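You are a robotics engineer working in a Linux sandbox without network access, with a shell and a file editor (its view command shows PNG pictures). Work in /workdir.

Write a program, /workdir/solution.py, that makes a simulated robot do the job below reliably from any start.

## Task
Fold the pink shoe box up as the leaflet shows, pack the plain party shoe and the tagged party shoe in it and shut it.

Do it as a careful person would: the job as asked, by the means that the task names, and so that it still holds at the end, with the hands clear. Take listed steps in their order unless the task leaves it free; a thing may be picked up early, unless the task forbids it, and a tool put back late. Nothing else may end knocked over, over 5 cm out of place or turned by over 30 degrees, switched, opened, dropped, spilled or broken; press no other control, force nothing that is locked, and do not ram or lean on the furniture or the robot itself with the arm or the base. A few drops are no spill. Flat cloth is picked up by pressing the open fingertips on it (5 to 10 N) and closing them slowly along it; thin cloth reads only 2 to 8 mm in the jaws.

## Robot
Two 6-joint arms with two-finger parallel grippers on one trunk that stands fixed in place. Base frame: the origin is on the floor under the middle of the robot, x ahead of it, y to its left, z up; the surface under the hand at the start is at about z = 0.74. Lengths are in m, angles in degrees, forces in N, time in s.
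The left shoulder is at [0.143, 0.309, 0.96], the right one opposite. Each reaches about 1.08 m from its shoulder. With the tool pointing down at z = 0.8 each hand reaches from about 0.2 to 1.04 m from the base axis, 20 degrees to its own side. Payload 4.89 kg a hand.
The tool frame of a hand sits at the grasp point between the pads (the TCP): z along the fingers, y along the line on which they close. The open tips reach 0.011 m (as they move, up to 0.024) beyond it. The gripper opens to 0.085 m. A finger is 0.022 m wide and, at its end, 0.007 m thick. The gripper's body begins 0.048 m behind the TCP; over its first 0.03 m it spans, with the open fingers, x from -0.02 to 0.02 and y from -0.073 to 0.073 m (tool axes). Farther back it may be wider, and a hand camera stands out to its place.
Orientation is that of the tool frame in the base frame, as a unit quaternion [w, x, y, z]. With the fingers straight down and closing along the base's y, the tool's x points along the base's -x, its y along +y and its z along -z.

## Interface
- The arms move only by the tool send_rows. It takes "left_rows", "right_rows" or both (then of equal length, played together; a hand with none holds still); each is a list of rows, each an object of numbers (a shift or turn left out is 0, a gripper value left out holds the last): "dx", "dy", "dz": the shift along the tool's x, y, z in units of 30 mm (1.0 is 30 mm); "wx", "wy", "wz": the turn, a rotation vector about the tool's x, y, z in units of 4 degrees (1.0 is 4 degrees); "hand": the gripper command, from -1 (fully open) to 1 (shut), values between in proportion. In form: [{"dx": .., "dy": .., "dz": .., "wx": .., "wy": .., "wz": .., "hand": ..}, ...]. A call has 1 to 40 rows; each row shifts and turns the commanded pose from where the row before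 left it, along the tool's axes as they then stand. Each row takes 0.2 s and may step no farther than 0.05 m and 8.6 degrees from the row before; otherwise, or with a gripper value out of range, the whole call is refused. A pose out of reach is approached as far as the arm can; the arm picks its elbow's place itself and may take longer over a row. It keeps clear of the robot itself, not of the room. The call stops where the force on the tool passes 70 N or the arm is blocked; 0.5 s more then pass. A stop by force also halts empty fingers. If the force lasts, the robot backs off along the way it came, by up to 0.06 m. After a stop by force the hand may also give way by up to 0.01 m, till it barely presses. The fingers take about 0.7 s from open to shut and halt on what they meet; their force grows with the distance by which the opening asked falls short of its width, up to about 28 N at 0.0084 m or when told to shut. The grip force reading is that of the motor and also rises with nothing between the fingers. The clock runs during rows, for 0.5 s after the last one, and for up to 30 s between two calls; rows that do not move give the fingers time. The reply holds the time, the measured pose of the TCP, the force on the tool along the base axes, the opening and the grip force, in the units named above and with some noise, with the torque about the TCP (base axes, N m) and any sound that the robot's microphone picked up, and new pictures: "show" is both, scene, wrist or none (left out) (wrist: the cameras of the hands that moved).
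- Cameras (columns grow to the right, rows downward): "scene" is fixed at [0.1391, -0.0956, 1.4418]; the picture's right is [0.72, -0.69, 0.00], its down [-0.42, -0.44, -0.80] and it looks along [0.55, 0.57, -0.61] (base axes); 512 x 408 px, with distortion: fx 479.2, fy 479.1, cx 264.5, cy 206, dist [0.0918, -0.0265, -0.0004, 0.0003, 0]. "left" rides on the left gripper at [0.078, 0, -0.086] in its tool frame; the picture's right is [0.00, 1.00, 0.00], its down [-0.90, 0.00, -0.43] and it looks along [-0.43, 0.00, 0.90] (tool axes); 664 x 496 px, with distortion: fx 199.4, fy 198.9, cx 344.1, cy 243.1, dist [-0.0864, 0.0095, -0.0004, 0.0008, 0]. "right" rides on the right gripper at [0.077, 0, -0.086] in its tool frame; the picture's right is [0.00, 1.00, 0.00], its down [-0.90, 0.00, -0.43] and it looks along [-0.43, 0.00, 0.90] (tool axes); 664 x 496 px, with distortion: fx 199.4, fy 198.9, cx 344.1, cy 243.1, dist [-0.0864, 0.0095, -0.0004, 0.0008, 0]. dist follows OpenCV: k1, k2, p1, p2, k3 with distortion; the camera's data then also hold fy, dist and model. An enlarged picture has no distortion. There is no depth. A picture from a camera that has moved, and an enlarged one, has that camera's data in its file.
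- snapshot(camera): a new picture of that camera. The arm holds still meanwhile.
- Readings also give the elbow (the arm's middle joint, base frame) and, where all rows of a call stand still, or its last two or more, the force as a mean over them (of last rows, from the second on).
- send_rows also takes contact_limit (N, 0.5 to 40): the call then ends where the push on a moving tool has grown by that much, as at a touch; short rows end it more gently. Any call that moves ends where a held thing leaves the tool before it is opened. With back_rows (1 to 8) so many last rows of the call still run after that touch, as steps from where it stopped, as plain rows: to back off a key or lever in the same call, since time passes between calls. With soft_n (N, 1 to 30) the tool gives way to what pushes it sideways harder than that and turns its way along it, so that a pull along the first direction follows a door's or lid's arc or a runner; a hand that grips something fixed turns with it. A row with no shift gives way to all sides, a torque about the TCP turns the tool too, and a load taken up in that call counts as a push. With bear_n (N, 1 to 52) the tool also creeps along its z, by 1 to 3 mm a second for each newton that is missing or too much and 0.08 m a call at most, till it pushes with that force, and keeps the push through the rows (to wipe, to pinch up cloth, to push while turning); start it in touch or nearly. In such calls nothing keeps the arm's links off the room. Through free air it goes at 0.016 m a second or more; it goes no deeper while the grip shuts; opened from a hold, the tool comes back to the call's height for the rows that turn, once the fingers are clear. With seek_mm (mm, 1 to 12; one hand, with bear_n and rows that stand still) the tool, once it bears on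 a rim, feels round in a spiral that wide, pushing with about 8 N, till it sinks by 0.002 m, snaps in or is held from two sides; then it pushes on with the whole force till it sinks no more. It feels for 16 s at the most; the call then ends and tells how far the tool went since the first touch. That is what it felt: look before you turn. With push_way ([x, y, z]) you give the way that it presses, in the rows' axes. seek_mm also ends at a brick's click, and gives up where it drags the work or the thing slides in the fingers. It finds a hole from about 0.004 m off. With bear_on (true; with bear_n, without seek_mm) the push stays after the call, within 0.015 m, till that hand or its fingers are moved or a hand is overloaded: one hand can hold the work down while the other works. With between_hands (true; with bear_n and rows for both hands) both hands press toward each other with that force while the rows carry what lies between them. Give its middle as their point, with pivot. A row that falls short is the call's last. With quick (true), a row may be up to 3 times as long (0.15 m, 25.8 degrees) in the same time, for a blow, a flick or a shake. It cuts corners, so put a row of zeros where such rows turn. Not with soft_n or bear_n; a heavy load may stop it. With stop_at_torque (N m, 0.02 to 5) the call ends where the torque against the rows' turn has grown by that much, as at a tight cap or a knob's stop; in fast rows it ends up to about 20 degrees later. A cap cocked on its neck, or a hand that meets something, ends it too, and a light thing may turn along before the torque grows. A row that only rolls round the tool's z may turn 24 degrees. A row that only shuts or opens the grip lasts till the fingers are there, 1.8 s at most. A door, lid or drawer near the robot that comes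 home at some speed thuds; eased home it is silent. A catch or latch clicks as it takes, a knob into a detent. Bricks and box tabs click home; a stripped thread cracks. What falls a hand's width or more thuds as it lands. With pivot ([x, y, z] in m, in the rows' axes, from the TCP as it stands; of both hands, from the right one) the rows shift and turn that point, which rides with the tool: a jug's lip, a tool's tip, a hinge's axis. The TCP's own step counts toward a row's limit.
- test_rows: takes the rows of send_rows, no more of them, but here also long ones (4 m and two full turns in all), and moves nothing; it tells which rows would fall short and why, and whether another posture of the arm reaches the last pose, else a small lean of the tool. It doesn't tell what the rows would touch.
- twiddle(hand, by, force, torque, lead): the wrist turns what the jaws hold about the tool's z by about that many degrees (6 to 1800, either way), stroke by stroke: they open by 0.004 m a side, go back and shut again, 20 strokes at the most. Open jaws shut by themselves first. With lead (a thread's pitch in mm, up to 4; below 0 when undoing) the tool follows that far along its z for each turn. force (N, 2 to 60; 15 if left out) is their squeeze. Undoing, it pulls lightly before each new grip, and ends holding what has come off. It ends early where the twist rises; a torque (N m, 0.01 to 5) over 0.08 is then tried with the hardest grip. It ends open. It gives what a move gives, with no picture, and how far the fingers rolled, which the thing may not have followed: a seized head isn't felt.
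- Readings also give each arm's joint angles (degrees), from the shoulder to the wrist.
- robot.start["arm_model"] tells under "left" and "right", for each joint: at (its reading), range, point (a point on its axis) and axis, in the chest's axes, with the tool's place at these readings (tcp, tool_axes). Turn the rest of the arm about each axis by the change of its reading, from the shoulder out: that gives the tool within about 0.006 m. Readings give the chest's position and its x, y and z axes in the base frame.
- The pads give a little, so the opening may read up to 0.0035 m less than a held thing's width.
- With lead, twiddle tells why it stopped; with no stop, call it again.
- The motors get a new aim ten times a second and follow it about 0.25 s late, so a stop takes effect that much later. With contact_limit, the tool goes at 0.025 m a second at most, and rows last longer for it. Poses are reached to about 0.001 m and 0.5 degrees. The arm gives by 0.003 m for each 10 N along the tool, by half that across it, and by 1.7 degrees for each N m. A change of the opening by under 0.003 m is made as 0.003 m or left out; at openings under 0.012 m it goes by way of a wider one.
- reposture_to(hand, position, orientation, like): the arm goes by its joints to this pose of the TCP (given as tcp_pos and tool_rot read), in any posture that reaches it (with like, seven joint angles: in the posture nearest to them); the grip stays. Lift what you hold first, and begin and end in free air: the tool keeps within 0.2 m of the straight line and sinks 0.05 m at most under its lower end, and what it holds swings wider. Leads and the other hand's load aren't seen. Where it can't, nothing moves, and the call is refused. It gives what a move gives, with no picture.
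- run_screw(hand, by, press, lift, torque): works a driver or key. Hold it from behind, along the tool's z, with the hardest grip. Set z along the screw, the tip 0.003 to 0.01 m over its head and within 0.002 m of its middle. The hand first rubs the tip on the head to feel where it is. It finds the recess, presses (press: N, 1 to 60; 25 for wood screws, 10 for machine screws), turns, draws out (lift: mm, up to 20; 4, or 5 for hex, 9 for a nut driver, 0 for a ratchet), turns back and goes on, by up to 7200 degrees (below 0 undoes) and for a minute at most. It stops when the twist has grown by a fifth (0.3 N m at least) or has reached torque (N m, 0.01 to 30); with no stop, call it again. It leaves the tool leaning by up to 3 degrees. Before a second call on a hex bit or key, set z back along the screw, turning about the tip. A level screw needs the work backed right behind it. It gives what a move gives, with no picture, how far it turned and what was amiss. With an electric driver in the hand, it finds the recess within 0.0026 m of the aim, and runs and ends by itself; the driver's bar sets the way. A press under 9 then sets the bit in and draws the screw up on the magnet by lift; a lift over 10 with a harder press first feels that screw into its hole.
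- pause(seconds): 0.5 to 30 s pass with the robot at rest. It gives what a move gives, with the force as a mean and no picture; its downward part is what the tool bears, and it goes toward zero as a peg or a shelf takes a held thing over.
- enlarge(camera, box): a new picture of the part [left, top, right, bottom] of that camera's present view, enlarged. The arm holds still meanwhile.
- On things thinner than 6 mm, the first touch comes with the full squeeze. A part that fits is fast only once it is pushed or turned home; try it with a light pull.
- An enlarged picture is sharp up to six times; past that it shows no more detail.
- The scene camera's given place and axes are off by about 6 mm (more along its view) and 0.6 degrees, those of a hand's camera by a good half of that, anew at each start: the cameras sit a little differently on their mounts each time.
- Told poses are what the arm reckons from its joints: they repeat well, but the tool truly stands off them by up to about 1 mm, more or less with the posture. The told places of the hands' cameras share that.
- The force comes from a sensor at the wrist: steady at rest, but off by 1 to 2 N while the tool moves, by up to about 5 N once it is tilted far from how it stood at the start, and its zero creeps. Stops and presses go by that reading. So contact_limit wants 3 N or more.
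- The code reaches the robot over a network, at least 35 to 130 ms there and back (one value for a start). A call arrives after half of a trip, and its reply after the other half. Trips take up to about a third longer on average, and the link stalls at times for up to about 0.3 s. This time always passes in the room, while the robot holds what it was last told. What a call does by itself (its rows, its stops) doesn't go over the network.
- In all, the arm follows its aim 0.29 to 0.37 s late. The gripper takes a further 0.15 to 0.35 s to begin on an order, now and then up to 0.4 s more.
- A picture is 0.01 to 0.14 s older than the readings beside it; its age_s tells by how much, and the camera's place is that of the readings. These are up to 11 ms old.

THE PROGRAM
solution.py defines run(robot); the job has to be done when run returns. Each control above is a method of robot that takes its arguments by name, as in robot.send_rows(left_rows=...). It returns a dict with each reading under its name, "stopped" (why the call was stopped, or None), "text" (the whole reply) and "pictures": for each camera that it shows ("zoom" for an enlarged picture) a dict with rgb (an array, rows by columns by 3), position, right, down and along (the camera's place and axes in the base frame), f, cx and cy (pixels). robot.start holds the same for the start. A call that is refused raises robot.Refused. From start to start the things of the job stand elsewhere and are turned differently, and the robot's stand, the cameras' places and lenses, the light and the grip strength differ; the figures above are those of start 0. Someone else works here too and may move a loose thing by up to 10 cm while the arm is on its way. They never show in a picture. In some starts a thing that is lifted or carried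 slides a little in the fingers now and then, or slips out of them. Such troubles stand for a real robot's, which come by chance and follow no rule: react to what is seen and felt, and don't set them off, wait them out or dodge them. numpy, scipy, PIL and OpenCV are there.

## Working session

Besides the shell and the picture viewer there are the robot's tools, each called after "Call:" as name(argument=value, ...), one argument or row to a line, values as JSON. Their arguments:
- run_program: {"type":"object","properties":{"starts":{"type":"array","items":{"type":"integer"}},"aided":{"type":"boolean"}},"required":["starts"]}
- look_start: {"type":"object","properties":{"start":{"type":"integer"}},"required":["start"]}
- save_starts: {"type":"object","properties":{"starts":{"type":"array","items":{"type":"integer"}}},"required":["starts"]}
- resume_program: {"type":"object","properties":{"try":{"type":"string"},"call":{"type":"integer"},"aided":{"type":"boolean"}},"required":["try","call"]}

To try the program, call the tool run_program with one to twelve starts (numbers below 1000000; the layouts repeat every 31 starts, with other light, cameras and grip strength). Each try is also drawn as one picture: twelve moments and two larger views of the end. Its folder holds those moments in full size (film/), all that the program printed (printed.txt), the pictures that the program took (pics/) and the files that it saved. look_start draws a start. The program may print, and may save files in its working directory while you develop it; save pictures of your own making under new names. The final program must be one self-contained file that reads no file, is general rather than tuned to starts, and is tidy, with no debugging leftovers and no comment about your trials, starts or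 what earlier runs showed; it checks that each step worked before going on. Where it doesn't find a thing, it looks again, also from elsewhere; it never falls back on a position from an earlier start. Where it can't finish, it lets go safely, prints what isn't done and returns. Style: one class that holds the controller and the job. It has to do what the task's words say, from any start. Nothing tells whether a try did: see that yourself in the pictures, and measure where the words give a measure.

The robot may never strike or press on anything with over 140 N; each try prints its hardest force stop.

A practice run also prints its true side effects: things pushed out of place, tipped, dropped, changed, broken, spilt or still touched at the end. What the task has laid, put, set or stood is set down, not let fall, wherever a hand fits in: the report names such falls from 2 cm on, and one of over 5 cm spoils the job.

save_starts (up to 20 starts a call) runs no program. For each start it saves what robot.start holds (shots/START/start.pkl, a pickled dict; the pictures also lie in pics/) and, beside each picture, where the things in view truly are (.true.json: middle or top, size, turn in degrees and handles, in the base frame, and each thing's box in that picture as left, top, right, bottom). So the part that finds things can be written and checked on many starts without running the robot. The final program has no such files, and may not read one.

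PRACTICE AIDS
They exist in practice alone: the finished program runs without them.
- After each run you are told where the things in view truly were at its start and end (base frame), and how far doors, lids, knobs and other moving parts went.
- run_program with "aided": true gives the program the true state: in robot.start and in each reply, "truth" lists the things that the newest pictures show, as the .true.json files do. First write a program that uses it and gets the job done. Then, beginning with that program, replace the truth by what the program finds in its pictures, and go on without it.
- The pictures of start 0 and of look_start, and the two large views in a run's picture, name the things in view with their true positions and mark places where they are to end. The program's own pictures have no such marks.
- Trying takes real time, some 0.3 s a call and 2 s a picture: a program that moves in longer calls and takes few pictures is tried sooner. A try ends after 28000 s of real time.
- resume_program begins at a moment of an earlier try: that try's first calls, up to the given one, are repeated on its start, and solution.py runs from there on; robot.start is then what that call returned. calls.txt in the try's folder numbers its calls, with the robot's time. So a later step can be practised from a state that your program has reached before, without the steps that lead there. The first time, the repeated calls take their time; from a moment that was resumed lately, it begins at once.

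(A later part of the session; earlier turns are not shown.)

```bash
            edges = climb(score, edges, {**dict.fromkeys(edges, 32), 'angle': 6}, 4)
        self.table = dict(edges, origin=self.origin, axes=turn(Z, edges['angle']))

    def table_spots(self, side):
        """Spots all over the table on a side of the box."""
        table = self.table
        spots = np.array([(u, v, 0) for u in np.arange(table['front'], 380, 16) for v in np.arange(table['right'], table['left'], 16)])
        spots = spots @ table['axes'].T + table['origin']
        return spots[side * (spots - self.origin) @ self.axes[:, 1] > 0]

    def find_blank(self, views):
        """The blank's rough place, tried from all over the reach of the arms."""
        def score(state):
            return self.overlap(state, views)
        trials = sorted(({**self.state, 'x': x, 'y': y, 'angle': a} for x in range(400, 900, 80)
                         for y in range(-480, 561, 80) for a in range(-90, 91, 30)), key=score)
        return max((climb(score, trial, dict(x=32, y=32, angle=12), 4) for trial in trials[-6:]), key=score)

    def calibrate(self):
        """Find the blank, and from it how the hand cameras truly sit on their mounts; then the table and the shoes."""
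        mounts = {(h, i): sigma for h in HANDS for i, sigma in enumerate((2, 2, 5, 0.3, 0.3, 0.3))}
        views = [self.view(h, self.now['pictures'][h]) for h in HANDS]
        for _ in range(3):
            self.state = self.find_blank(views)
            self.park(1, -1)
            views = [self.snap(h) for h in HANDS]
            self.state = self.find_blank(views)
            for side, h in HAND.items():
                for azimuth in (100, 180, 260):
                    axes = tool(camera=azimuth - self.state['angle'])
                    self.move({h: self.pose(vec(50, 60 * side, 180) - 60 * axes[:, 0], axes)}, wait=2)
                    views.append(self.snap(h))
                self.park(side)
            state, counts = self.refine(self.state, views, {**dict.fromkeys(PLACE, 20), **mounts})
            self.note(views, (), state, counts)
            if (counts[:, 0] > 0.6 * counts[:, 1]).all():
                self.state = state
                self.survey(views)
                for side in HAND:
                    self.shoes[side] = self.find_shoe(views, self.table_spots(side), 0.9)
                return
            views = [self.snap(h) for h in HANDS]
        raise RuntimeError('the flat blank cannot be made out')
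EOF
cat > dev/steps.py <<'EOF'
#CLASS
class Steps(Vision):
    # Handling the card

    def approach(self, hover):
        """Take hands to their hover poses; begin anew where the box has been moved meanwhile."""
        for _ in range(3):
            paths = hover()
            self.move(paths, wait=2)
            state = self.locate([self.snap(h) for h in HANDS])
            if state and max(abs(state[key] - self.state[key]) for key in PLACE) < 4:
                return
            self.park(*(side for side, h in HAND.items() if h in paths))
            self.look()
        self.move(hover())

    def achieve(self, step, done, failure):
        """Do a step, and again while its check fails."""
        for _ in range(3):
            step()
            if done():
                return
        raise RuntimeError(failure)

    def expect(self, angles):
        self.state.update(angles)
        self.loose.update(angles)

    def stands(self, name, least):
        self.look(name)
        return self.state[name] >= least

    def against(self, point, normal, axes):
        """The pose in which the shut fingertips touch the card at a point of its middle plane, from the normal's side."""
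        stand = 1.3 + 11 * abs(normal @ axes[:, 0]) + 5.5 * abs(normal @ axes[:, 1])
        return self.pose(point + stand * normal, axes)

    def push_arc(self, hinge, out, up, radius, angles, axes):
        """Poses that push a flap, which lies along out and folds toward up, through the angles."""
        return [self.against(hinge + radius * (cos(a) * out + sin(a) * up), sin(a) * out - cos(a) * up, axes)
                for a in angles]

    def hook_arc(self, hinge, out, length, depth, angles, axes):
        """Poses that fold a flap up with a finger that leans outward and reaches so far under its free edge."""
        slope = np.degrees(np.arctan2(-axes[2, 2], -axes[:, 2] @ out)) + 7
        poses = []
        for a in angles:
            b = max(a, slope)
            edge = hinge + length * (cos(a) * out + sin(a) * Z)
            under = min(depth, (edge[2] - 8) / sin(b))
            poses.append(self.against(edge - under * (cos(b) * out + sin(b) * Z), sin(b) * out - cos(b) * Z, axes))
        return poses

    def lift_edge(self, h, hinge, out, length, axes, newtons, angle):
        """Lift the free edge of a flat flap by the friction of an upright finger that is pushed against it."""
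        def at(r, z):
            return self.pose(hinge + (r + 11) * out + z * Z, axes)
        for newtons in (newtons, newtons + 3, newtons + 5):
            self.move({h: [at(length + 9, 40), at(length + 9, 7)]}, step=25, wait=2)
            rest = self.force(h)
            self.move({h: at(length + 9, -4)}, step=2, contact_limit=3)
            low, reach = self.tip(h)[2] - 0.5, length - newtons / 5
            for _ in range(4):
                self.move({h: at(reach, low)}, step=2, wait=2)
                push = (self.force(h) - rest) @ out
                if push > newtons - 1.5:
                    break
                reach -= min(4, (newtons - push) / 3)
            centre = (self.tip(h) - hinge) @ out - 11 - length
            rise = np.r_[1:4, 4:10:1.5, 10:angle + 1:2.5]
            self.move({h: [at(centre + (reach - centre) * cos(a), low + (reach - centre) * sin(a)) for a in rise]})
            self.dwell(3)
            held = np.linalg.norm(self.force(h) - rest) > 2.5
            print('lifted', push, self.force(h) - rest, 'centre', centre, 'low', low); self.ang('lifted')
            self.move({h: at(length + 14, 0.9 * length * sin(angle))}, step=10)
            self.resync(h)
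            if held:
                return
        raise RuntimeError('a flap cannot be lifted off the table')

    def pinch_front(self, depth=31):
        """Pinch the front wall with the left hand; returns the tip's place and the tool's axes."""
        tilt = turn(V, np.clip(self.state['front'], 75, 90) - 90)
        tip, axes = vec(-69, 35, 1.3) + (63 - depth) * tilt @ Z, tilt @ tool(0, 0, 90)
        for _ in range(3):
            self.approach(lambda: {'left': self.pose(tip - 90 * axes[:, 2], axes, 35)})
            self.move({'left': self.pose(tip, axes, 35)}, step=20)
            self.move({'left': self.pose(tip, axes)}, wait=3)
            if 1 < self.width('left') < 6:
                return tip, axes
            self.let_go(tip, axes)
            self.park(1)
            self.look()
        raise RuntimeError('the front wall cannot be gripped')

    def let_go(self, tip, axes):
        self.move({'left': self.pose(tip, axes, 26)}, wait=3)
        self.move({'left': self.pose(tip - 70 * axes[:, 2], axes, 26)})

    def arrange(self, goal, zones, wall=400, back=60, depth=31):
        """Slide the box toward a place that suits the arms, with the zones (u, u, v, v) free of shoes."""
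        table, zones = self.table, np.reshape(zones, (-1, 2, 2))
        shoes = np.reshape([place[:3] + k * turn(Z, place[3]) @ U for place in self.shoes.values() if place is not None
                            for k in (-62, -20, 20, 58)], (-1, 3))

        def score(state):
            origin = vec(state['x'], state['y'], TABLE)
            local = ((shoes - origin) @ turn(Z, state['angle']))[:, None, :2]
            beyond = np.maximum(zones[..., 0] - local, local - zones[..., 1])
            room = np.linalg.norm(np.maximum(beyond, 0), axis=-1) + np.minimum(beyond.max(-1), 0)
            u, v, _ = (origin - table['origin']) @ table['axes']
            limits = vec(table['front'] + 120 - u, u - back, v + wall - table['left'], table['right'] + 220 - v)
            away = (vec(*(state[key] for key in PLACE)) - goal) / (35, 35, 6)
            return -(away @ away + (np.maximum(38 - room, 0).max(0, initial=0) ** 2).sum() / 50 + (np.maximum(limits, 0) ** 2).sum() / 10)
        for _ in range(2):
            best = climb(score, self.state, dict(x=24, y=24, angle=6), 4)
            print('arrange', goal, vec(*(self.state[k] for k in PLACE)), round(score(self.state), 1), '->', vec(*(best[k] for k in PLACE)), round(score(best), 1))
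            if score(best) - score(self.state) < 1.5:
                return
            tip, axes = self.pinch_front(depth)
            path = []
            for place in np.linspace([self.state[key] for key in PLACE], [best[key] for key in PLACE], 9):
                self.state.update(zip(PLACE, place))
                path.append(self.pose(tip + Z, axes))
            self.move({'left': path}, step=12, wait=2)
            self.let_go(tip, axes)
            self.park(1, -1)
            self.look()

    # Folding the tray

    def raise_front(self):
        holder, lifter, hook, hinge = tool(0, -30), tool(0.5), tool(-35, 0, 270), vec(-69, 30, 1.3)
        self.approach(lambda: {'left': self.pose((-152, 0, 90), lifter), 'right': self.pose((50, -60, 90), holder)})
        self.press('right', vec(50, -40, 2.6), holder, 40)
        if self.state['front'] < 15:
            self.lift_edge('left', vec(-69, -25, 0), -U, 63, lifter, 18, 50)
        self.move({'left': [self.pose((-155, 30, 30), hook), self.pose((-145, 30, 8), hook)]})
        self.move({'left': self.hook_arc(hinge, -U, 63, 15, range(10, 131, 10), hook)}, step=7)
        self.move({'left': self.push_arc(hinge, -U, Z, 50, (140, 150, 160), hook)}, step=5)
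        self.dwell(12); self.say('front bent')
        self.move({'left': self.push_arc(hinge, -U, Z, 50, (140, 120, 100, 80, 70), hook) + [self.pose((-105, 30, 100), hook)]}, step=12)
        self.shift('right', vec(0, -40, 100))
        self.park(1, -1)
        self.expect({'front': 82, 'left front ear': -10, 'right front ear': -10})

    def raise_back(self):
        """Bring the right hand under the lid, and with it bend the back wall over until it stands by itself."""
        under, hinge = tool(0, -60, 120), vec(69, -64, 1.3)
        if self.state['back'] < 35:
            tip, axes = self.pinch_front()
            self.move({'right': [self.pose((120, -130, 190), tool(0, -35, 150)), self.pose((285, -140, 150), under)]})
            pivot, tilts = vec(-67, 238, 0), [turn(U, -18 * k) @ turn(V, -5 * k) for k in np.linspace(0, 1, 5)]
            roll = [self.pose(pivot + tilt @ (tip - pivot), tilt @ axes) for tilt in tilts]
            self.move({'left': roll}, step=8, wait=1)
            self.move({'right': [self.pose((285, -135, 85), under), self.pose((285, -64, 48), under)]}, step=20)
            self.move({'left': roll[::-1]}, step=8)
            self.let_go(tip, axes)
            self.move({'left': self.pose((-15, -20, 100), tool(-20))})
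            self.press('left', vec(-15, -20, 2.6), tool(-20), 35)
            self.move({'right': self.push_arc(hinge, U, Z, 218, range(20, 106, 5), under)}, step=20)
            self.dwell(4)
            self.move({'right': self.push_arc(hinge, U, Z, 218, range(100, 39, -10), under)}, step=25)
            self.shift('left', 110 * Z)
        else:
            self.move({'right': [self.pose((130, -260, 230), tool(0, -35, 150)), self.pose((250, -200, 170), under),
                                 *self.push_arc(hinge, U, Z, 218, [40], under)]})
        self.move({'left': self.pose((-10, 205, 100), tool(-25, 10, 135))})
        self.press('left', vec(-10, 205, 2.6), tool(-25, 10, 135), 35)
        sweep = []
        for a in range(50, 141, 10):
            k = np.interp(a, (90, 140), (0, 1))
            axes = tool(15 * k, 40 * k - 60, 120)
            sweep += self.push_arc(hinge + 34 * k * V, U, Z, 218, [a], axes)
        self.move({'right': sweep}, step=20)
        hinge = hinge + 34 * V
        self.move({'right': self.push_arc(hinge, U, Z, 52, [138], axes)}, step=8)
        self.move({'right': self.push_arc(hinge, U, Z, 52, (145, 152, 160, 168), axes)}, step=4)
        self.dwell(12); self.say('back bent'); self.ang('back bent')
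        back = [self.push_arc(hinge, U, Z, 52, [a], tool(np.interp(a, (85, 140), (45, 15)), -30, 120))[0] for a in range(150, 79, -10)]
        self.move({'right': back + [self.pose((130, -190, 70), tool(30, -30, 120)), self.pose((90, -250, 190), tool(0, -30, 150))]}, step=20)
        self.shift('left', 110 * Z)
        self.park(1, -1)
        self.expect({'back': 86, 'lid': 0, 'left back ear': -35, 'right back ear': -35})

    def hold_base(self, side):
        axes = tool(0, side * 15, 180 - 90 * side)
        self.approach(lambda: {HAND[side]: self.pose((-40, side * 90, 120), axes)})
        self.press(HAND[side], vec(-4, side * 40, 2.6), axes, 40)

    def leave_base(self, side):
        self.shift(HAND[side], 25 * Z)
        self.shift(HAND[side], vec(-35, side * 40, 95))
        self.park(side)

    def ear_path(self, side, end, angles):
        hinge, poses = vec(end * 69, side * 105, 24), []
        for a in angles:
            if end > 0:
                axes = tool(np.interp(a, (-30, 60), (4, -23)), side * np.interp(a, (40, 110), (27, 15)),
                            180 - side * np.interp(a, (40, 100), (90, 0)))
                radius = np.interp(a, (40, 90), (60, 46))
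            else:
                axes = tool(np.interp(a, (70, 130), (-12, 5)), side * 15)
                radius = np.interp(a, (0, 70), (54, 46))
            poses += self.push_arc(hinge, side * V, -end * U, radius, [a], axes)
        return poses

    def fold_ear(self, side, end, name):
        """Bend an ear so far in that it springs back to the line of the side wall."""
        h, out, up, ahead = HAND[side], side * self.axes @ V, 75 * Z, self.axes @ U
        path = self.ear_path(side, end, range(-40, 161, 10))
        p, axes, _ = path[0]
        self.move({h: [(p + 1.6 * up + 65 * out - 50 * (end + 1) * ahead, axes, 0), (p + 0.7 * up + 55 * out, axes, 0),
                       (p + 25 * out, axes, 0), path[0]]})
        self.move({h: path}, step=12)
        self.dwell(10); self.say('ear')
        back = self.ear_path(side, end, range(150, 89, -10))
        p, axes, _ = back[-1]
        self.move({h: back + [(p + 28 * out, axes, 0), (p + 45 * out + up - 20 * ahead, axes, 0)]}, step=15)
        self.park(side)
        self.expect({name: 88})

    def roll_path(self, side):
        """Poses in which one finger stands a side wall up and rolls it over while the other comes to lie behind it."""
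        out, poses = side * V, []

        def way(angle):
            return cos(angle) * out + sin(angle) * Z

        def add(point, facing, lean, slant, gap=0, behind=None):
            axes, across, normal = turn(U, -side * lean) @ tool(-slant), way(-lean), way(facing - 90)
            finger = point + slant * U + normal * (1.3 + 11 * abs(normal @ axes[:, 0]) + 2.5 * abs(normal @ across))
            if behind:
                gap = (109.6 + behind - finger @ out) / cos(lean) - 3.5
            poses.append(self.pose(finger + (3.5 + gap / 2) * across, axes, gap))
        for outer, top, inner, radius, *hand in (
                (0, 0, 40, 27, 35, 15), (6, 5, 48, 26, 35, 15), (18, 8, 52, 26, 35, 15), (32, 8, 54, 26, 33, 20),
                (46, 8, 54, 27, 30, 26, 10), (60, 8, 54, 28, 27, 32, 25), (75, 8, 54, 29, 24, 37, 40),
                (90, 10, 55, 31, 20, 37, 55), (90, 30, 55, 33, 20, 37, 50), (90, 48, 56, 35, 18, 37, 0, 12),
                (90, 65, 57, 37, 13, 37, 0, 9), (90, 78, 60, 39, 7, 37, 0, 6), (90, 86, 68, 40, 2, 37, 0, 4),
                (90, 88, 79, 40, 0, 37, 0, 2)):
            facing = outer + top + inner
            add(108.3 * out + 1.3 * Z + 63.2 * way(outer) + 6.7 * way(outer + top) + radius * way(facing), facing, *hand)
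        return poses

    def fold_side(self, side):
        """Stand a side wall up, roll it over the ears and press it down until its tabs click."""
        h, lifter, astride = HAND[side], tool(camera=270), tool(-37)
        self.move({h: self.pose((-4, side * 250, 110), lifter)})
        self.lift_edge(h, vec(-4, side * 177, 0), side * V, 61.2, lifter, 15, 68); self.ang('rest')
        path = self.roll_path(side)
        axes = self.axes.T @ path[0][1]
        self.move({h: [self.pose((15, side * 265, 50), axes), self.pose((15, side * 245, 14), axes), path[0]]}, step=15)
        self.move({h: path[1:8]}, step=10)
        self.move({h: path[8:]}, step=5); self.ang('rolled')
        self.move({h: self.pose((37, side * 105, 26), astride, 14)}, wait=2)
        self.leave_base(-side)
        self.grip(h, 9)
        self.clicks = 0
        for newtons in (42, 52):
            self.bear(h, newtons, 6); self.say(f'pressed {self.clicks}', [h]); self.ang()
            if self.clicks:
                break
        self.move({h: self.pose(self.tip(h) + 3 * Z, astride, 26)}, wait=3)
        self.move({h: self.pose((-20, side * 105, 110), astride, 26)})
        self.park(side)
        fixed = ['front', 'back'] + [f'{h} {part}' for part in ('front ear', 'back ear', 'outer', 'top', 'inner')]
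        self.state.update(dict.fromkeys(fixed, 90))
        self.loose -= set(fixed)

    def build_side(self, side):
        h = HAND[side]
        self.hold_base(-side)
        for end, name in ((1, h + ' back ear'), (-1, h + ' front ear')):
            self.achieve(lambda: self.fold_ear(side, end, name), lambda: self.stands(name, -70), f'the {name} does not stay in')
        self.fold_side(side)
        self.look(h + ' outer')
        if abs(self.state[h + ' outer'] - 90) > 12:
            raise RuntimeError(f'the {h} wall is not locked')
        self.state[h + ' outer'] = 90

    # Packing the shoes

    def local(self, place):
        """A shoe's spot and heading in the box frame."""
        return (place[:3] - self.origin) @ self.axes, wrap(place[3] - self.state['angle'])

    def holding(self, spot, heading, lean=0.0, gap=0.0, back=0.0):
        """The pose of a hand that holds by its waist a shoe with the middle of its sole at a spot."""
        axes = turn(Z, heading) @ tool(-lean)
        tip = np.asarray(spot, float) + turn(Z, heading) @ vec(-8, 0, 18) - back * axes[:, 2]
        return self.pose(tip, axes, 46)[:2] + (gap,)

    def lean_for(self, h, spot, heading):
        """The least lean toward the heel with which an arm reaches a shoe."""
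        shoulder = 1000 * (np.array(self.robot.start['arm_model'][h]['point'][0]) + self.robot.start['chest position'])
        for lean in range(0, 50, 5):
            p, axes, _ = self.holding(spot, heading, lean)
            if np.linalg.norm((p - 257 * axes[:, 2] - shoulder)[:2]) < 870:
                break
        return lean

    def seek_shoe(self, side):
        """Look over a side of the table for its shoe, from several places if need be."""
        h, views = HAND[side], []
        for u, v, lean in ((130, 270, 25), (-20, 260, 10), (200, 230, 10)):
            self.move({h: self.pose((u, side * v, 275), tool(-lean))}, wait=2)
            views.append(self.snap(h))
            place = self.find_shoe(views, self.table_spots(side), 1.2)
            if place is not None:
                return place
        raise RuntimeError('a shoe cannot be found')

    def grasp_shoe(self, side):
        """Grip the shoe of a side where it is seen from just above; returns the hand's lean, or None."""
        h, place = HAND[side], self.seek_shoe(side)
        for _ in range(3):
            spot, heading = self.local(place)
            lean = self.lean_for(h, spot, heading)
            self.move({h: self.holding(spot + 50 * Z, heading, lean, 80, 60)}, wait=2)
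            near = [place[:3] + vec(x, y, 0) for x in range(-120, 121, 15) for y in range(-120, 121, 15)]
            before, place = place, self.find_shoe([self.snap(h)], near, 1.3)
            if place is None:
                place = self.seek_shoe(side)
            elif np.abs(wrap(place - before)).max() < 15:
                break
        spot, heading = self.local(place)
        self.move({h: [self.holding(spot, heading, lean, 80, back) for back in (45, 0)]}, step=20)
        self.move({h: self.holding(spot, heading, lean)}, wait=4)
        self.shoe_axes = turn(Z, heading); self.say('fetched', [h])
        if 36 < self.width(h) < 54 and self.move({h: self.holding(spot + 12 * Z, heading, lean)}, retries=0):
            return lean

    def stow(self, side, lean, u, height):
        """Carry the shoe round the lid's wing, across the side wall and down into the box."""
        h, heading = HAND[side], -90 * side
        path = [((40, side * 255, 12), 0), ((-25, side * 235, 40), 0), ((-35, side * 200, 84), heading / 2),
                ((-30, side * 110, 84), heading), ((min(u, -12), 0, 84), heading)]
        if not self.move({h: [self.holding(*step, lean) for step in path]}, step=20, wait=2, retries=0):
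            return False
        spot = self.origin + self.axes @ path[-1][0]
        self.find_shoe([self.snap(h)], [spot], 0, [heading + self.state['angle']]); self.say('over', [h])
        self.move({h: self.holding((u, 0, 60), heading, lean)}, retries=0)
        self.move({h: self.holding((u, 0, 2.6 + height), heading, lean)}, step=8, wait=2, retries=0); self.say('down', [h])
        self.grip(h, 54, 3)
        self.move({h: [self.holding((u, 0, 45), heading, lean, 54), self.holding((min(u, -15), 0, 90), heading, lean, 54)]}, step=15)
        return True

    def packed_shoe(self, first, last):
        """The spot and heading of the shoe that stands in the box between two distances from its middle, or None."""
        spots = [self.origin + self.axes @ vec(u, v, 2.6) for u in range(first, last + 1, 8) for v in (-16, 0, 16)]
        place = self.find_shoe(self.look(), spots, 0.6, [self.state['angle'] + a for a in (-105, -90, -75, 75, 90, 105)])
        return None if place is None else self.local(place)

    def pack(self, side, u, height):
        for _ in range(4):
            lean = self.grasp_shoe(side)
            stowed = lean is not None and self.stow(side, lean, u, height)
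            if not stowed:
                self.grip(HAND[side], 70)
                self.shift(HAND[side], 100 * Z)
            self.park(side)
            if self.packed_shoe(u - 12, u + 12):
                del self.shoes[side]
                return
        raise RuntimeError('a shoe is not in the box')

    def push_back(self):
        """Push the first shoe to the back wall, to make room for the second."""
        self.move({'left': [self.pose((-42, 0, 110), tool(-3)), self.pose((-44, 0, 22), tool())]})
        self.move({'left': self.pose((7, 0, 20), tool(-10))}, step=5, wait=1)
        self.move({'left': [self.pose((-5, 0, 22), tool(-10)), self.pose((-30, 0, 110), tool(-10))]})
        self.park(1)

    # Shutting the lid

    def fold_tuck(self):
        """Pinch the tuck flap and twist it toward the box."""
        def at(angle, gap=0.0, reach=27, down=0.0, aside=0.0):
            tilt = turn(V, -angle)
            return self.pose(vec(72, aside, 198.8 - down) + reach * tilt @ Z, tilt @ tool(0, 0, 90), gap)
        self.approach(lambda: {'left': self.pose((-10, 170, 250), tool(-10, 5, 120), 60)})
        self.move({'left': [at(8, 60, aside=135), at(8, 60)]})
        self.move({'left': at(8)}, wait=3)
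        self.move({'left': [at(a, down=1.5) for a in range(10, 101, 10)]}, spin=5)
        self.dwell(4); self.say('tuck')
        self.move({'left': [at(a, down=0.5) for a in range(100, 54, -9)]}, spin=5)
        self.move({'left': at(55, 40)}, wait=3)
        self.move({'left': at(55, 40, 85)})
        self.park(1)
        self.expect({'tuck': 47})

    def wing_grip(self, side, wing, lid=0.0, gap=0.0, back=0.0):
        """The pose of a hand that pinches a wing of the lid."""
        twist, shut = turn(Z, side * wing), turn(V, -lid)
        axes = twist @ tool(0, side * 25, 180 - 90 * side)
        tip = vec(0, side * 97, 72) + twist @ (side * 38 * V) - back * axes[:, 2]
        return self.pose(vec(70.5, 0, 64.3) + shut @ tip - np.interp(lid, (0, 15), (0.5, 2)) * Z, shut @ axes, gap)

    def enter_wings(self):
        """Pinch both wings, twist them in and lower the lid by them until they are between the side walls."""
        def both(*poses):
            return {h: [self.wing_grip(side, *pose) for pose in poses] for side, h in HAND.items()}
        for _ in range(3):
            self.approach(lambda: {h: self.pose((0, side * 190, 220), tool(0, side * 15, 180 - 60 * side), 50)
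                                   for side, h in HAND.items()})
            self.move(both((0, 0, 50, 70), (0, 0, 50)), step=18)
            self.move(both((0,)), wait=3)
            if all(1 < self.width(h) < 6 for h in HANDS):
                self.move(both(*((a,) for a in range(0, 96, 19))), spin=5); self.say('wings'); self.ang()
                self.move(both(*((np.interp(a, (30, 45), (95, 90)), a) for a in range(0, 46, 5))), spin=3); self.say('lid'); self.ang()
                return
            self.move(both((0, 0, 50), (0, 0, 50, 90)))
            self.park(1, -1)
            self.look()
        raise RuntimeError('the wings cannot be gripped')

    def leave_wing(self, side):
        self.move({HAND[side]: self.wing_grip(side, 90, 45, 18)}, wait=3)
        self.move({HAND[side]: self.wing_grip(side, 90, 45, 18, 75)}, step=15)

    def claw(self, lid, tuck, gap, lift=0.0):
        """The pose of the left hand with one fingertip on the tuck flap and the other over the lid."""
        axes, along = tool(-31, 0, 90), vec(-sin(lid + tuck), 0, cos(lid + tuck))
        finger = vec(70.5 - 134.5 * sin(lid), 20, 64.3 + 134.5 * cos(lid) + lift) + 27 * along + 3.3 * np.cross(V, along)
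        return self.pose(finger + (gap / 2 + 2) * vec(cos(31), 0, sin(31)), axes, gap)

    def enter_tuck(self):
        """Take the lid over from the wings, back the box with the right hand and steer the flap behind the front wall."""
        stop = tool(8, -10, 330)
        self.leave_wing(1)
        self.move({'left': [self.pose((-150, 120, 190), tool(-50, 8, 150)), self.pose((-100, 50, 210), tool(-31, 0, 90), 50),
                            self.claw(45, 47, 50, 20)]})
        self.move({'left': self.claw(45, 47, 50)}, step=8, wait=1); self.say('touch')
        self.leave_wing(-1); self.ang('right free')
        self.move({'right': [self.pose((-110, -200, 140), tool(-45, -10, 200)), self.pose((20, -200, 150), tool(0, -8, 270)),
                             self.pose((115, -170, 110), stop), self.pose((105, -10, 60), stop), self.pose((97, -10, 38), stop)]})
        self.move({'right': self.pose((83, -10, 38), stop)}, step=5); self.say('stop'); self.ang()
        for part in (((48, 58, 50), (52, 70, 50), (55, 82, 50)), ((57, 92, 48), (59, 102, 42), (60, 110, 34)), ((65, 109, 33), (69, 106, 33), (73, 103, 33))):
            self.move({'left': [self.claw(*x) for x in part]}, step=5, wait=1); self.say('tuck'); self.ang()
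        self.move({'left': [self.claw(73, 90, 50, 5), self.claw(73, 90, 50, 80)]}, step=10)
        self.move({'right': [self.pose((105, -10, 50), stop), self.pose((105, -60, 190), tool(0, -10, 300))]})
        self.park(1, -1)
        self.expect({'lid': 72, 'tuck': 100, 'left wing': 88, 'right wing': 88})

    def press_lid(self):
        axes = tool(-10, 8, 120)
        self.approach(lambda: {'left': self.pose((-30, 0, 160), axes)})
        self.move({'left': self.push_arc(vec(70.5, 0, 64.3), Z, -U, 112, (62, 70, 76, 82, 86, 89, 91), axes)}, step=5, wait=2); self.say('shut'); self.ang()
        self.dwell(10)
        self.move({'left': self.pose((-42, 0, 130), axes)}, step=8)
        self.park(1)
        self.expect({'lid': 90, 'tuck': 90})

    # The job

    def walls(self):
        flaps, ears = (-70, 70, -241, 241), (-132, 135, -185, 185)
        self.achieve(self.raise_front, lambda: self.stands('front', 65), 'the front wall does not stand')
        self.arrange((630, 10, -45), [flaps, ears, (132, 323, -150, 150)], back=-12)
        self.achieve(self.raise_back, lambda: self.stands('back', 80), 'the back wall does not stand')

    def right_side(self):
        flaps, ears = (-70, 70, -241, 241), (-132, 135, -185, 185)
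        self.arrange((640, 0, -46), [flaps, ears, (-45, 40, -330, -230)])
        self.build_side(-1)

    def left_side(self):
        self.arrange((590, -20, -22), [(-70, 70, -112, 241), (-132, 135, 0, 185), (-45, 40, 230, 330)], wall=455)
        self.build_side(1)

    def shoes_in(self):
        self.arrange((620, 0, -42), [(-80, 230, -170, 170)])
        self.pack(1, -5, 0)
        self.achieve(self.push_back, lambda: (self.packed_shoe(0, 40) or [[0]])[0][0] > 24, 'the first shoe is not at the back')
        self.pack(-1, -29, 8)

    def shut(self):
        self.arrange((575, -10, -22), [], wall=430, depth=15)
        self.achieve(self.fold_tuck, lambda: self.stands('tuck', 30), 'the tuck flap is not folded')
        self.enter_wings()
        self.enter_tuck()
        self.look('lid', 'tuck')
        self.achieve(self.press_lid, lambda: self.stands('lid', 86), 'the lid does not stay shut')
EOF
cat > dev/dbg.py <<'EOF'
#END
import pickle
np.set_printoptions(precision=1, suppress=True, linewidth=220)
SHORT = {'front wall': 'front', 'back wall': 'back', 'lid': 'lid', 'tuck flap': 'tuck'}
for _h in HANDS:
    SHORT.update({f'{_h} {a}': f'{_h} {b}' for a, b in (('front ear',) * 2, ('back ear',) * 2, ('lid wing', 'wing'), ('outer wall', 'outer'), ('wall top', 'top'), ('inner wall', 'inner'))})
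def abbr(n): return ''.join(w[0] for w in n.split()).upper()
class Spy:
    def __init__(s, robot): s.r = robot; s.start = robot.start; s.n = 0; s.Refused = robot.Refused; s.truth = {}; s.take(robot.start)
    def take(s, rep):
        t = rep.get('truth') or []
        for x in (t['things'] if isinstance(t, dict) else t): s.truth[x['name']] = dict(x, n=s.n)
    def __getattr__(s, k):
        f = getattr(s.r, k)
        def g(**kw):
            out = f(**kw); s.n += 1; s.take(out); return out
        return g
class Debug:
    verbose = False; angs = False
    def fresh(s): return {k: t for k, t in s.robot.truth.items() if t['n'] >= s.robot.n - 1}
    def true_state(s):
        out = {}
        for k, t in s.fresh().items():
            if k == 'pink shoe box': out.update(x=1000 * t['centre'][0], y=1000 * t['centre'][1], angle=t['yaw'] + 90)
            elif k[14:] in SHORT and 'now' in t: out[SHORT[k[14:]]] = t['now']
        return out
    def snap(s, h):
        v = super().snap(h); v['raw'] = s.now['pictures'][h]; v['width'] = s.width(h); return v
    def keep(s, views, **kw):
        raw = [(v['hand'], v.get('width', 85), dict(v['raw'], rgb=cv2.imencode('.png', v['raw']['rgb'])[1])) for v in views]
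        pickle.dump(dict(views=raw, prior=s.state, loose=s.loose, busy=s.busy, table=s.table, shoes=s.shoes, truth=s.true_state(), things=s.fresh(), **kw), open(f"{'s' if 'place' in kw else 'b'}_{s.robot.n:03d}.pkl", 'wb'))
    def note(s, views, scans, state, counts):
        t = s.true_state(); out = f'[{s.robot.n}] look {counts[:, 0].sum()}/{counts[:, 1].sum()} min{(counts[:, 0] / (counts[:, 1] + 1)).min():.2f}'
        out += f" d{s.axes.T[:2, :2] @ vec(state['x'] - s.state['x'], state['y'] - s.state['y'])}"
        if 'x' in t: out += f" ERR{s.axes.T[:2, :2] @ vec(state['x'] - t['x'], state['y'] - t['y'])} {state['angle'] - t['angle']:.1f}"
        out += ''.join(f" {abbr(k)}={state[k]:.0f}" + (f'({t[k]:.0f})' if k in t else '') for k in sorted(s.loose | set(scans)) if k in scans or abs(state[k] - t.get(k, state[k])) > 8)
        print(' '.join(out.split())); s.keep(views, scans=scans, state=state)
    def note_shoe(s, views, score, place):
        out = f'[{s.robot.n}] shoe {score:.2f} {s.local(place)[0]} {s.local(place)[1]:.0f}'
        for k, t in s.fresh().items():
            e = turn(Z, t['yaw']).T @ (place[:3] + 20 * Z - 1000 * vec(*t['centre'])) if 'party shoe' in k else None
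            if e is not None and np.abs(e).max() < 100: out += f" ERR{k[:5]}{e} {wrap(place[3] - t['yaw']):.0f} t{t['tilt']}"
        print(' '.join(out.split())); s.keep(views, place=place)
    def move(s, paths, *a, tag='', **kw):
        n = s.clicks; ok = super().move(paths, *a, **kw)
        if s.clicks > n: tag += ' CLICK'
        if tag or (not ok and 'contact_limit' not in kw) or s.verbose: s.say(tag, paths)
        return ok
    def say(s, tag, hs=HANDS):
        out = f"[{s.robot.n}] {tag}"
        for h in hs:
            if s.tip(h)[2] > 260: continue
            e = s.axes.T @ (s.measured(h)[0] - s.aim[h][0])
            out += f" |{h[0]} {s.tip(h).round()} F{s.force(h).round()} w{s.width(h):.1f}" + (f" err{e.round()}" if np.abs(e).max() > 2.5 else '')
        if s.now['stopped']: out += ' STOP ' + str(s.now['stopped'])[8:90]
        for l in s.now['text'].split('\n'):
            if 'sound' in l or 'heard' in l or 'short' in l or 'reach' in l: out += ' ## ' + l[:150]
        print(' '.join(out.replace('. ', ' ').replace('.]', ']').split()))
    def ang(s, tag=''):
        if not s.angs: return
        s.robot.snapshot(camera='scene'); t = s.true_state(); out = ''
        if 'x' in t: out = f"box{s.axes.T[:2, :2] @ vec(t['x'] - s.state['x'], t['y'] - s.state['y'])} {t['angle'] - s.state['angle']:.0f}"
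        print('   T', tag, out, ' '.join(f'{abbr(k)}={v:.0f}' for k, v in sorted(t.items()) if k not in PLACE and abs(v - s.state[k]) > 2.5))
    def mark(s, tag):
        print(f'=== {tag} [{s.robot.n}] t={s.now["clock"]:.0f}')
        pickle.dump(dict(state=s.state, loose=s.loose, table=s.table, shoes=s.shoes), open(f'm_{tag}.pkl', 'wb'))
EOF
cat > dev/mk.py <<'EOF'
"""mk.py [RUN MARK] <<body : builds a dev solution.py"""
import sys,pickle,re
def parts():
    top=cls=''
    for f in ('core','vision','steps'):
        a,b=open(f'/workdir/dev/{f}.py').read().split('#CLASS\n'); top+=a.replace('#TOP\n',''); cls+=b+'\n\n'
    return top,cls
def source(): return ''.join(parts())
if __name__=='__main__':
    import numpy as np
    s=source()+open('/workdir/dev/dbg.py').read()+'class J(Debug, Steps): pass\ndef run(robot):\n    d = J(Spy(robot))\n'
    if len(sys.argv)>2:
        s+=f"    d.__dict__.update(pickle.loads({open(f'/workdir/runs/{sys.argv[1]}/m_{sys.argv[2]}.pkl','rb').read()!r}))\n"
    body=sys.stdin.read() or "for step in 'calibrate walls right_side left_side shoes_in shut'.split():\n    getattr(d, step)(); d.mark(step)\n"
    s+='    try:\n'+''.join('        '+l+'\n' for l in body.splitlines())+'    except RuntimeError as e:\n        print("FAILED", e); d.mark("failed")\n'
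    open('/workdir/solution.py','w').write(s); compile(s,'s','exec')
EOF
cp dev/steps_v6.py dev/old_steps.py; python3 dev/mk.py </dev/null && echo ok
```

```text
ok
```

```bash
cd /workdir; ls; ls dev; wc -l dev/*.py solution.py
```

```text
dev
old
pics
runs
shots
solution.py
start0
chk.py
core.py
data.py
dbg.py
e10.py
e11.py
geo.py
layouts.py
mk.py
mk.sh
mock.py
model.py
old_steps.py
rect.py
sheet.py
steps.py
steps_v6.py
t1.py
t2.py
t3.py
t4.py
t5.py
t6.py
t7.py
t8.py
tops.py
tops2.py
v1.py
v2.py
v3.py
vision.py
    25 dev/chk.py
   196 dev/core.py
    19 dev/data.py
    66 dev/dbg.py
    27 dev/e10.py
    11 dev/e11.py
    22 dev/geo.py
    14 dev/layouts.py
    16 dev/mk.py
    72 dev/mock.py
   113 dev/model.py
   324 dev/old_steps.py
    19 dev/rect.py
    13 dev/sheet.py
   485 dev/steps.py
   324 dev/steps_v6.py
    22 dev/t1.py
    12 dev/t2.py
    17 dev/t3.py
    17 dev/t4.py
     9 dev/t5.py
    22 dev/t6.py
    24 dev/t7.py
    27 dev/t8.py
    18 dev/tops.py
    21 dev/tops2.py
    23 dev/v1.py
    17 dev/v2.py
    21 dev/v3.py
   310 dev/vision.py
  1067 solution.py
  3373 total
```

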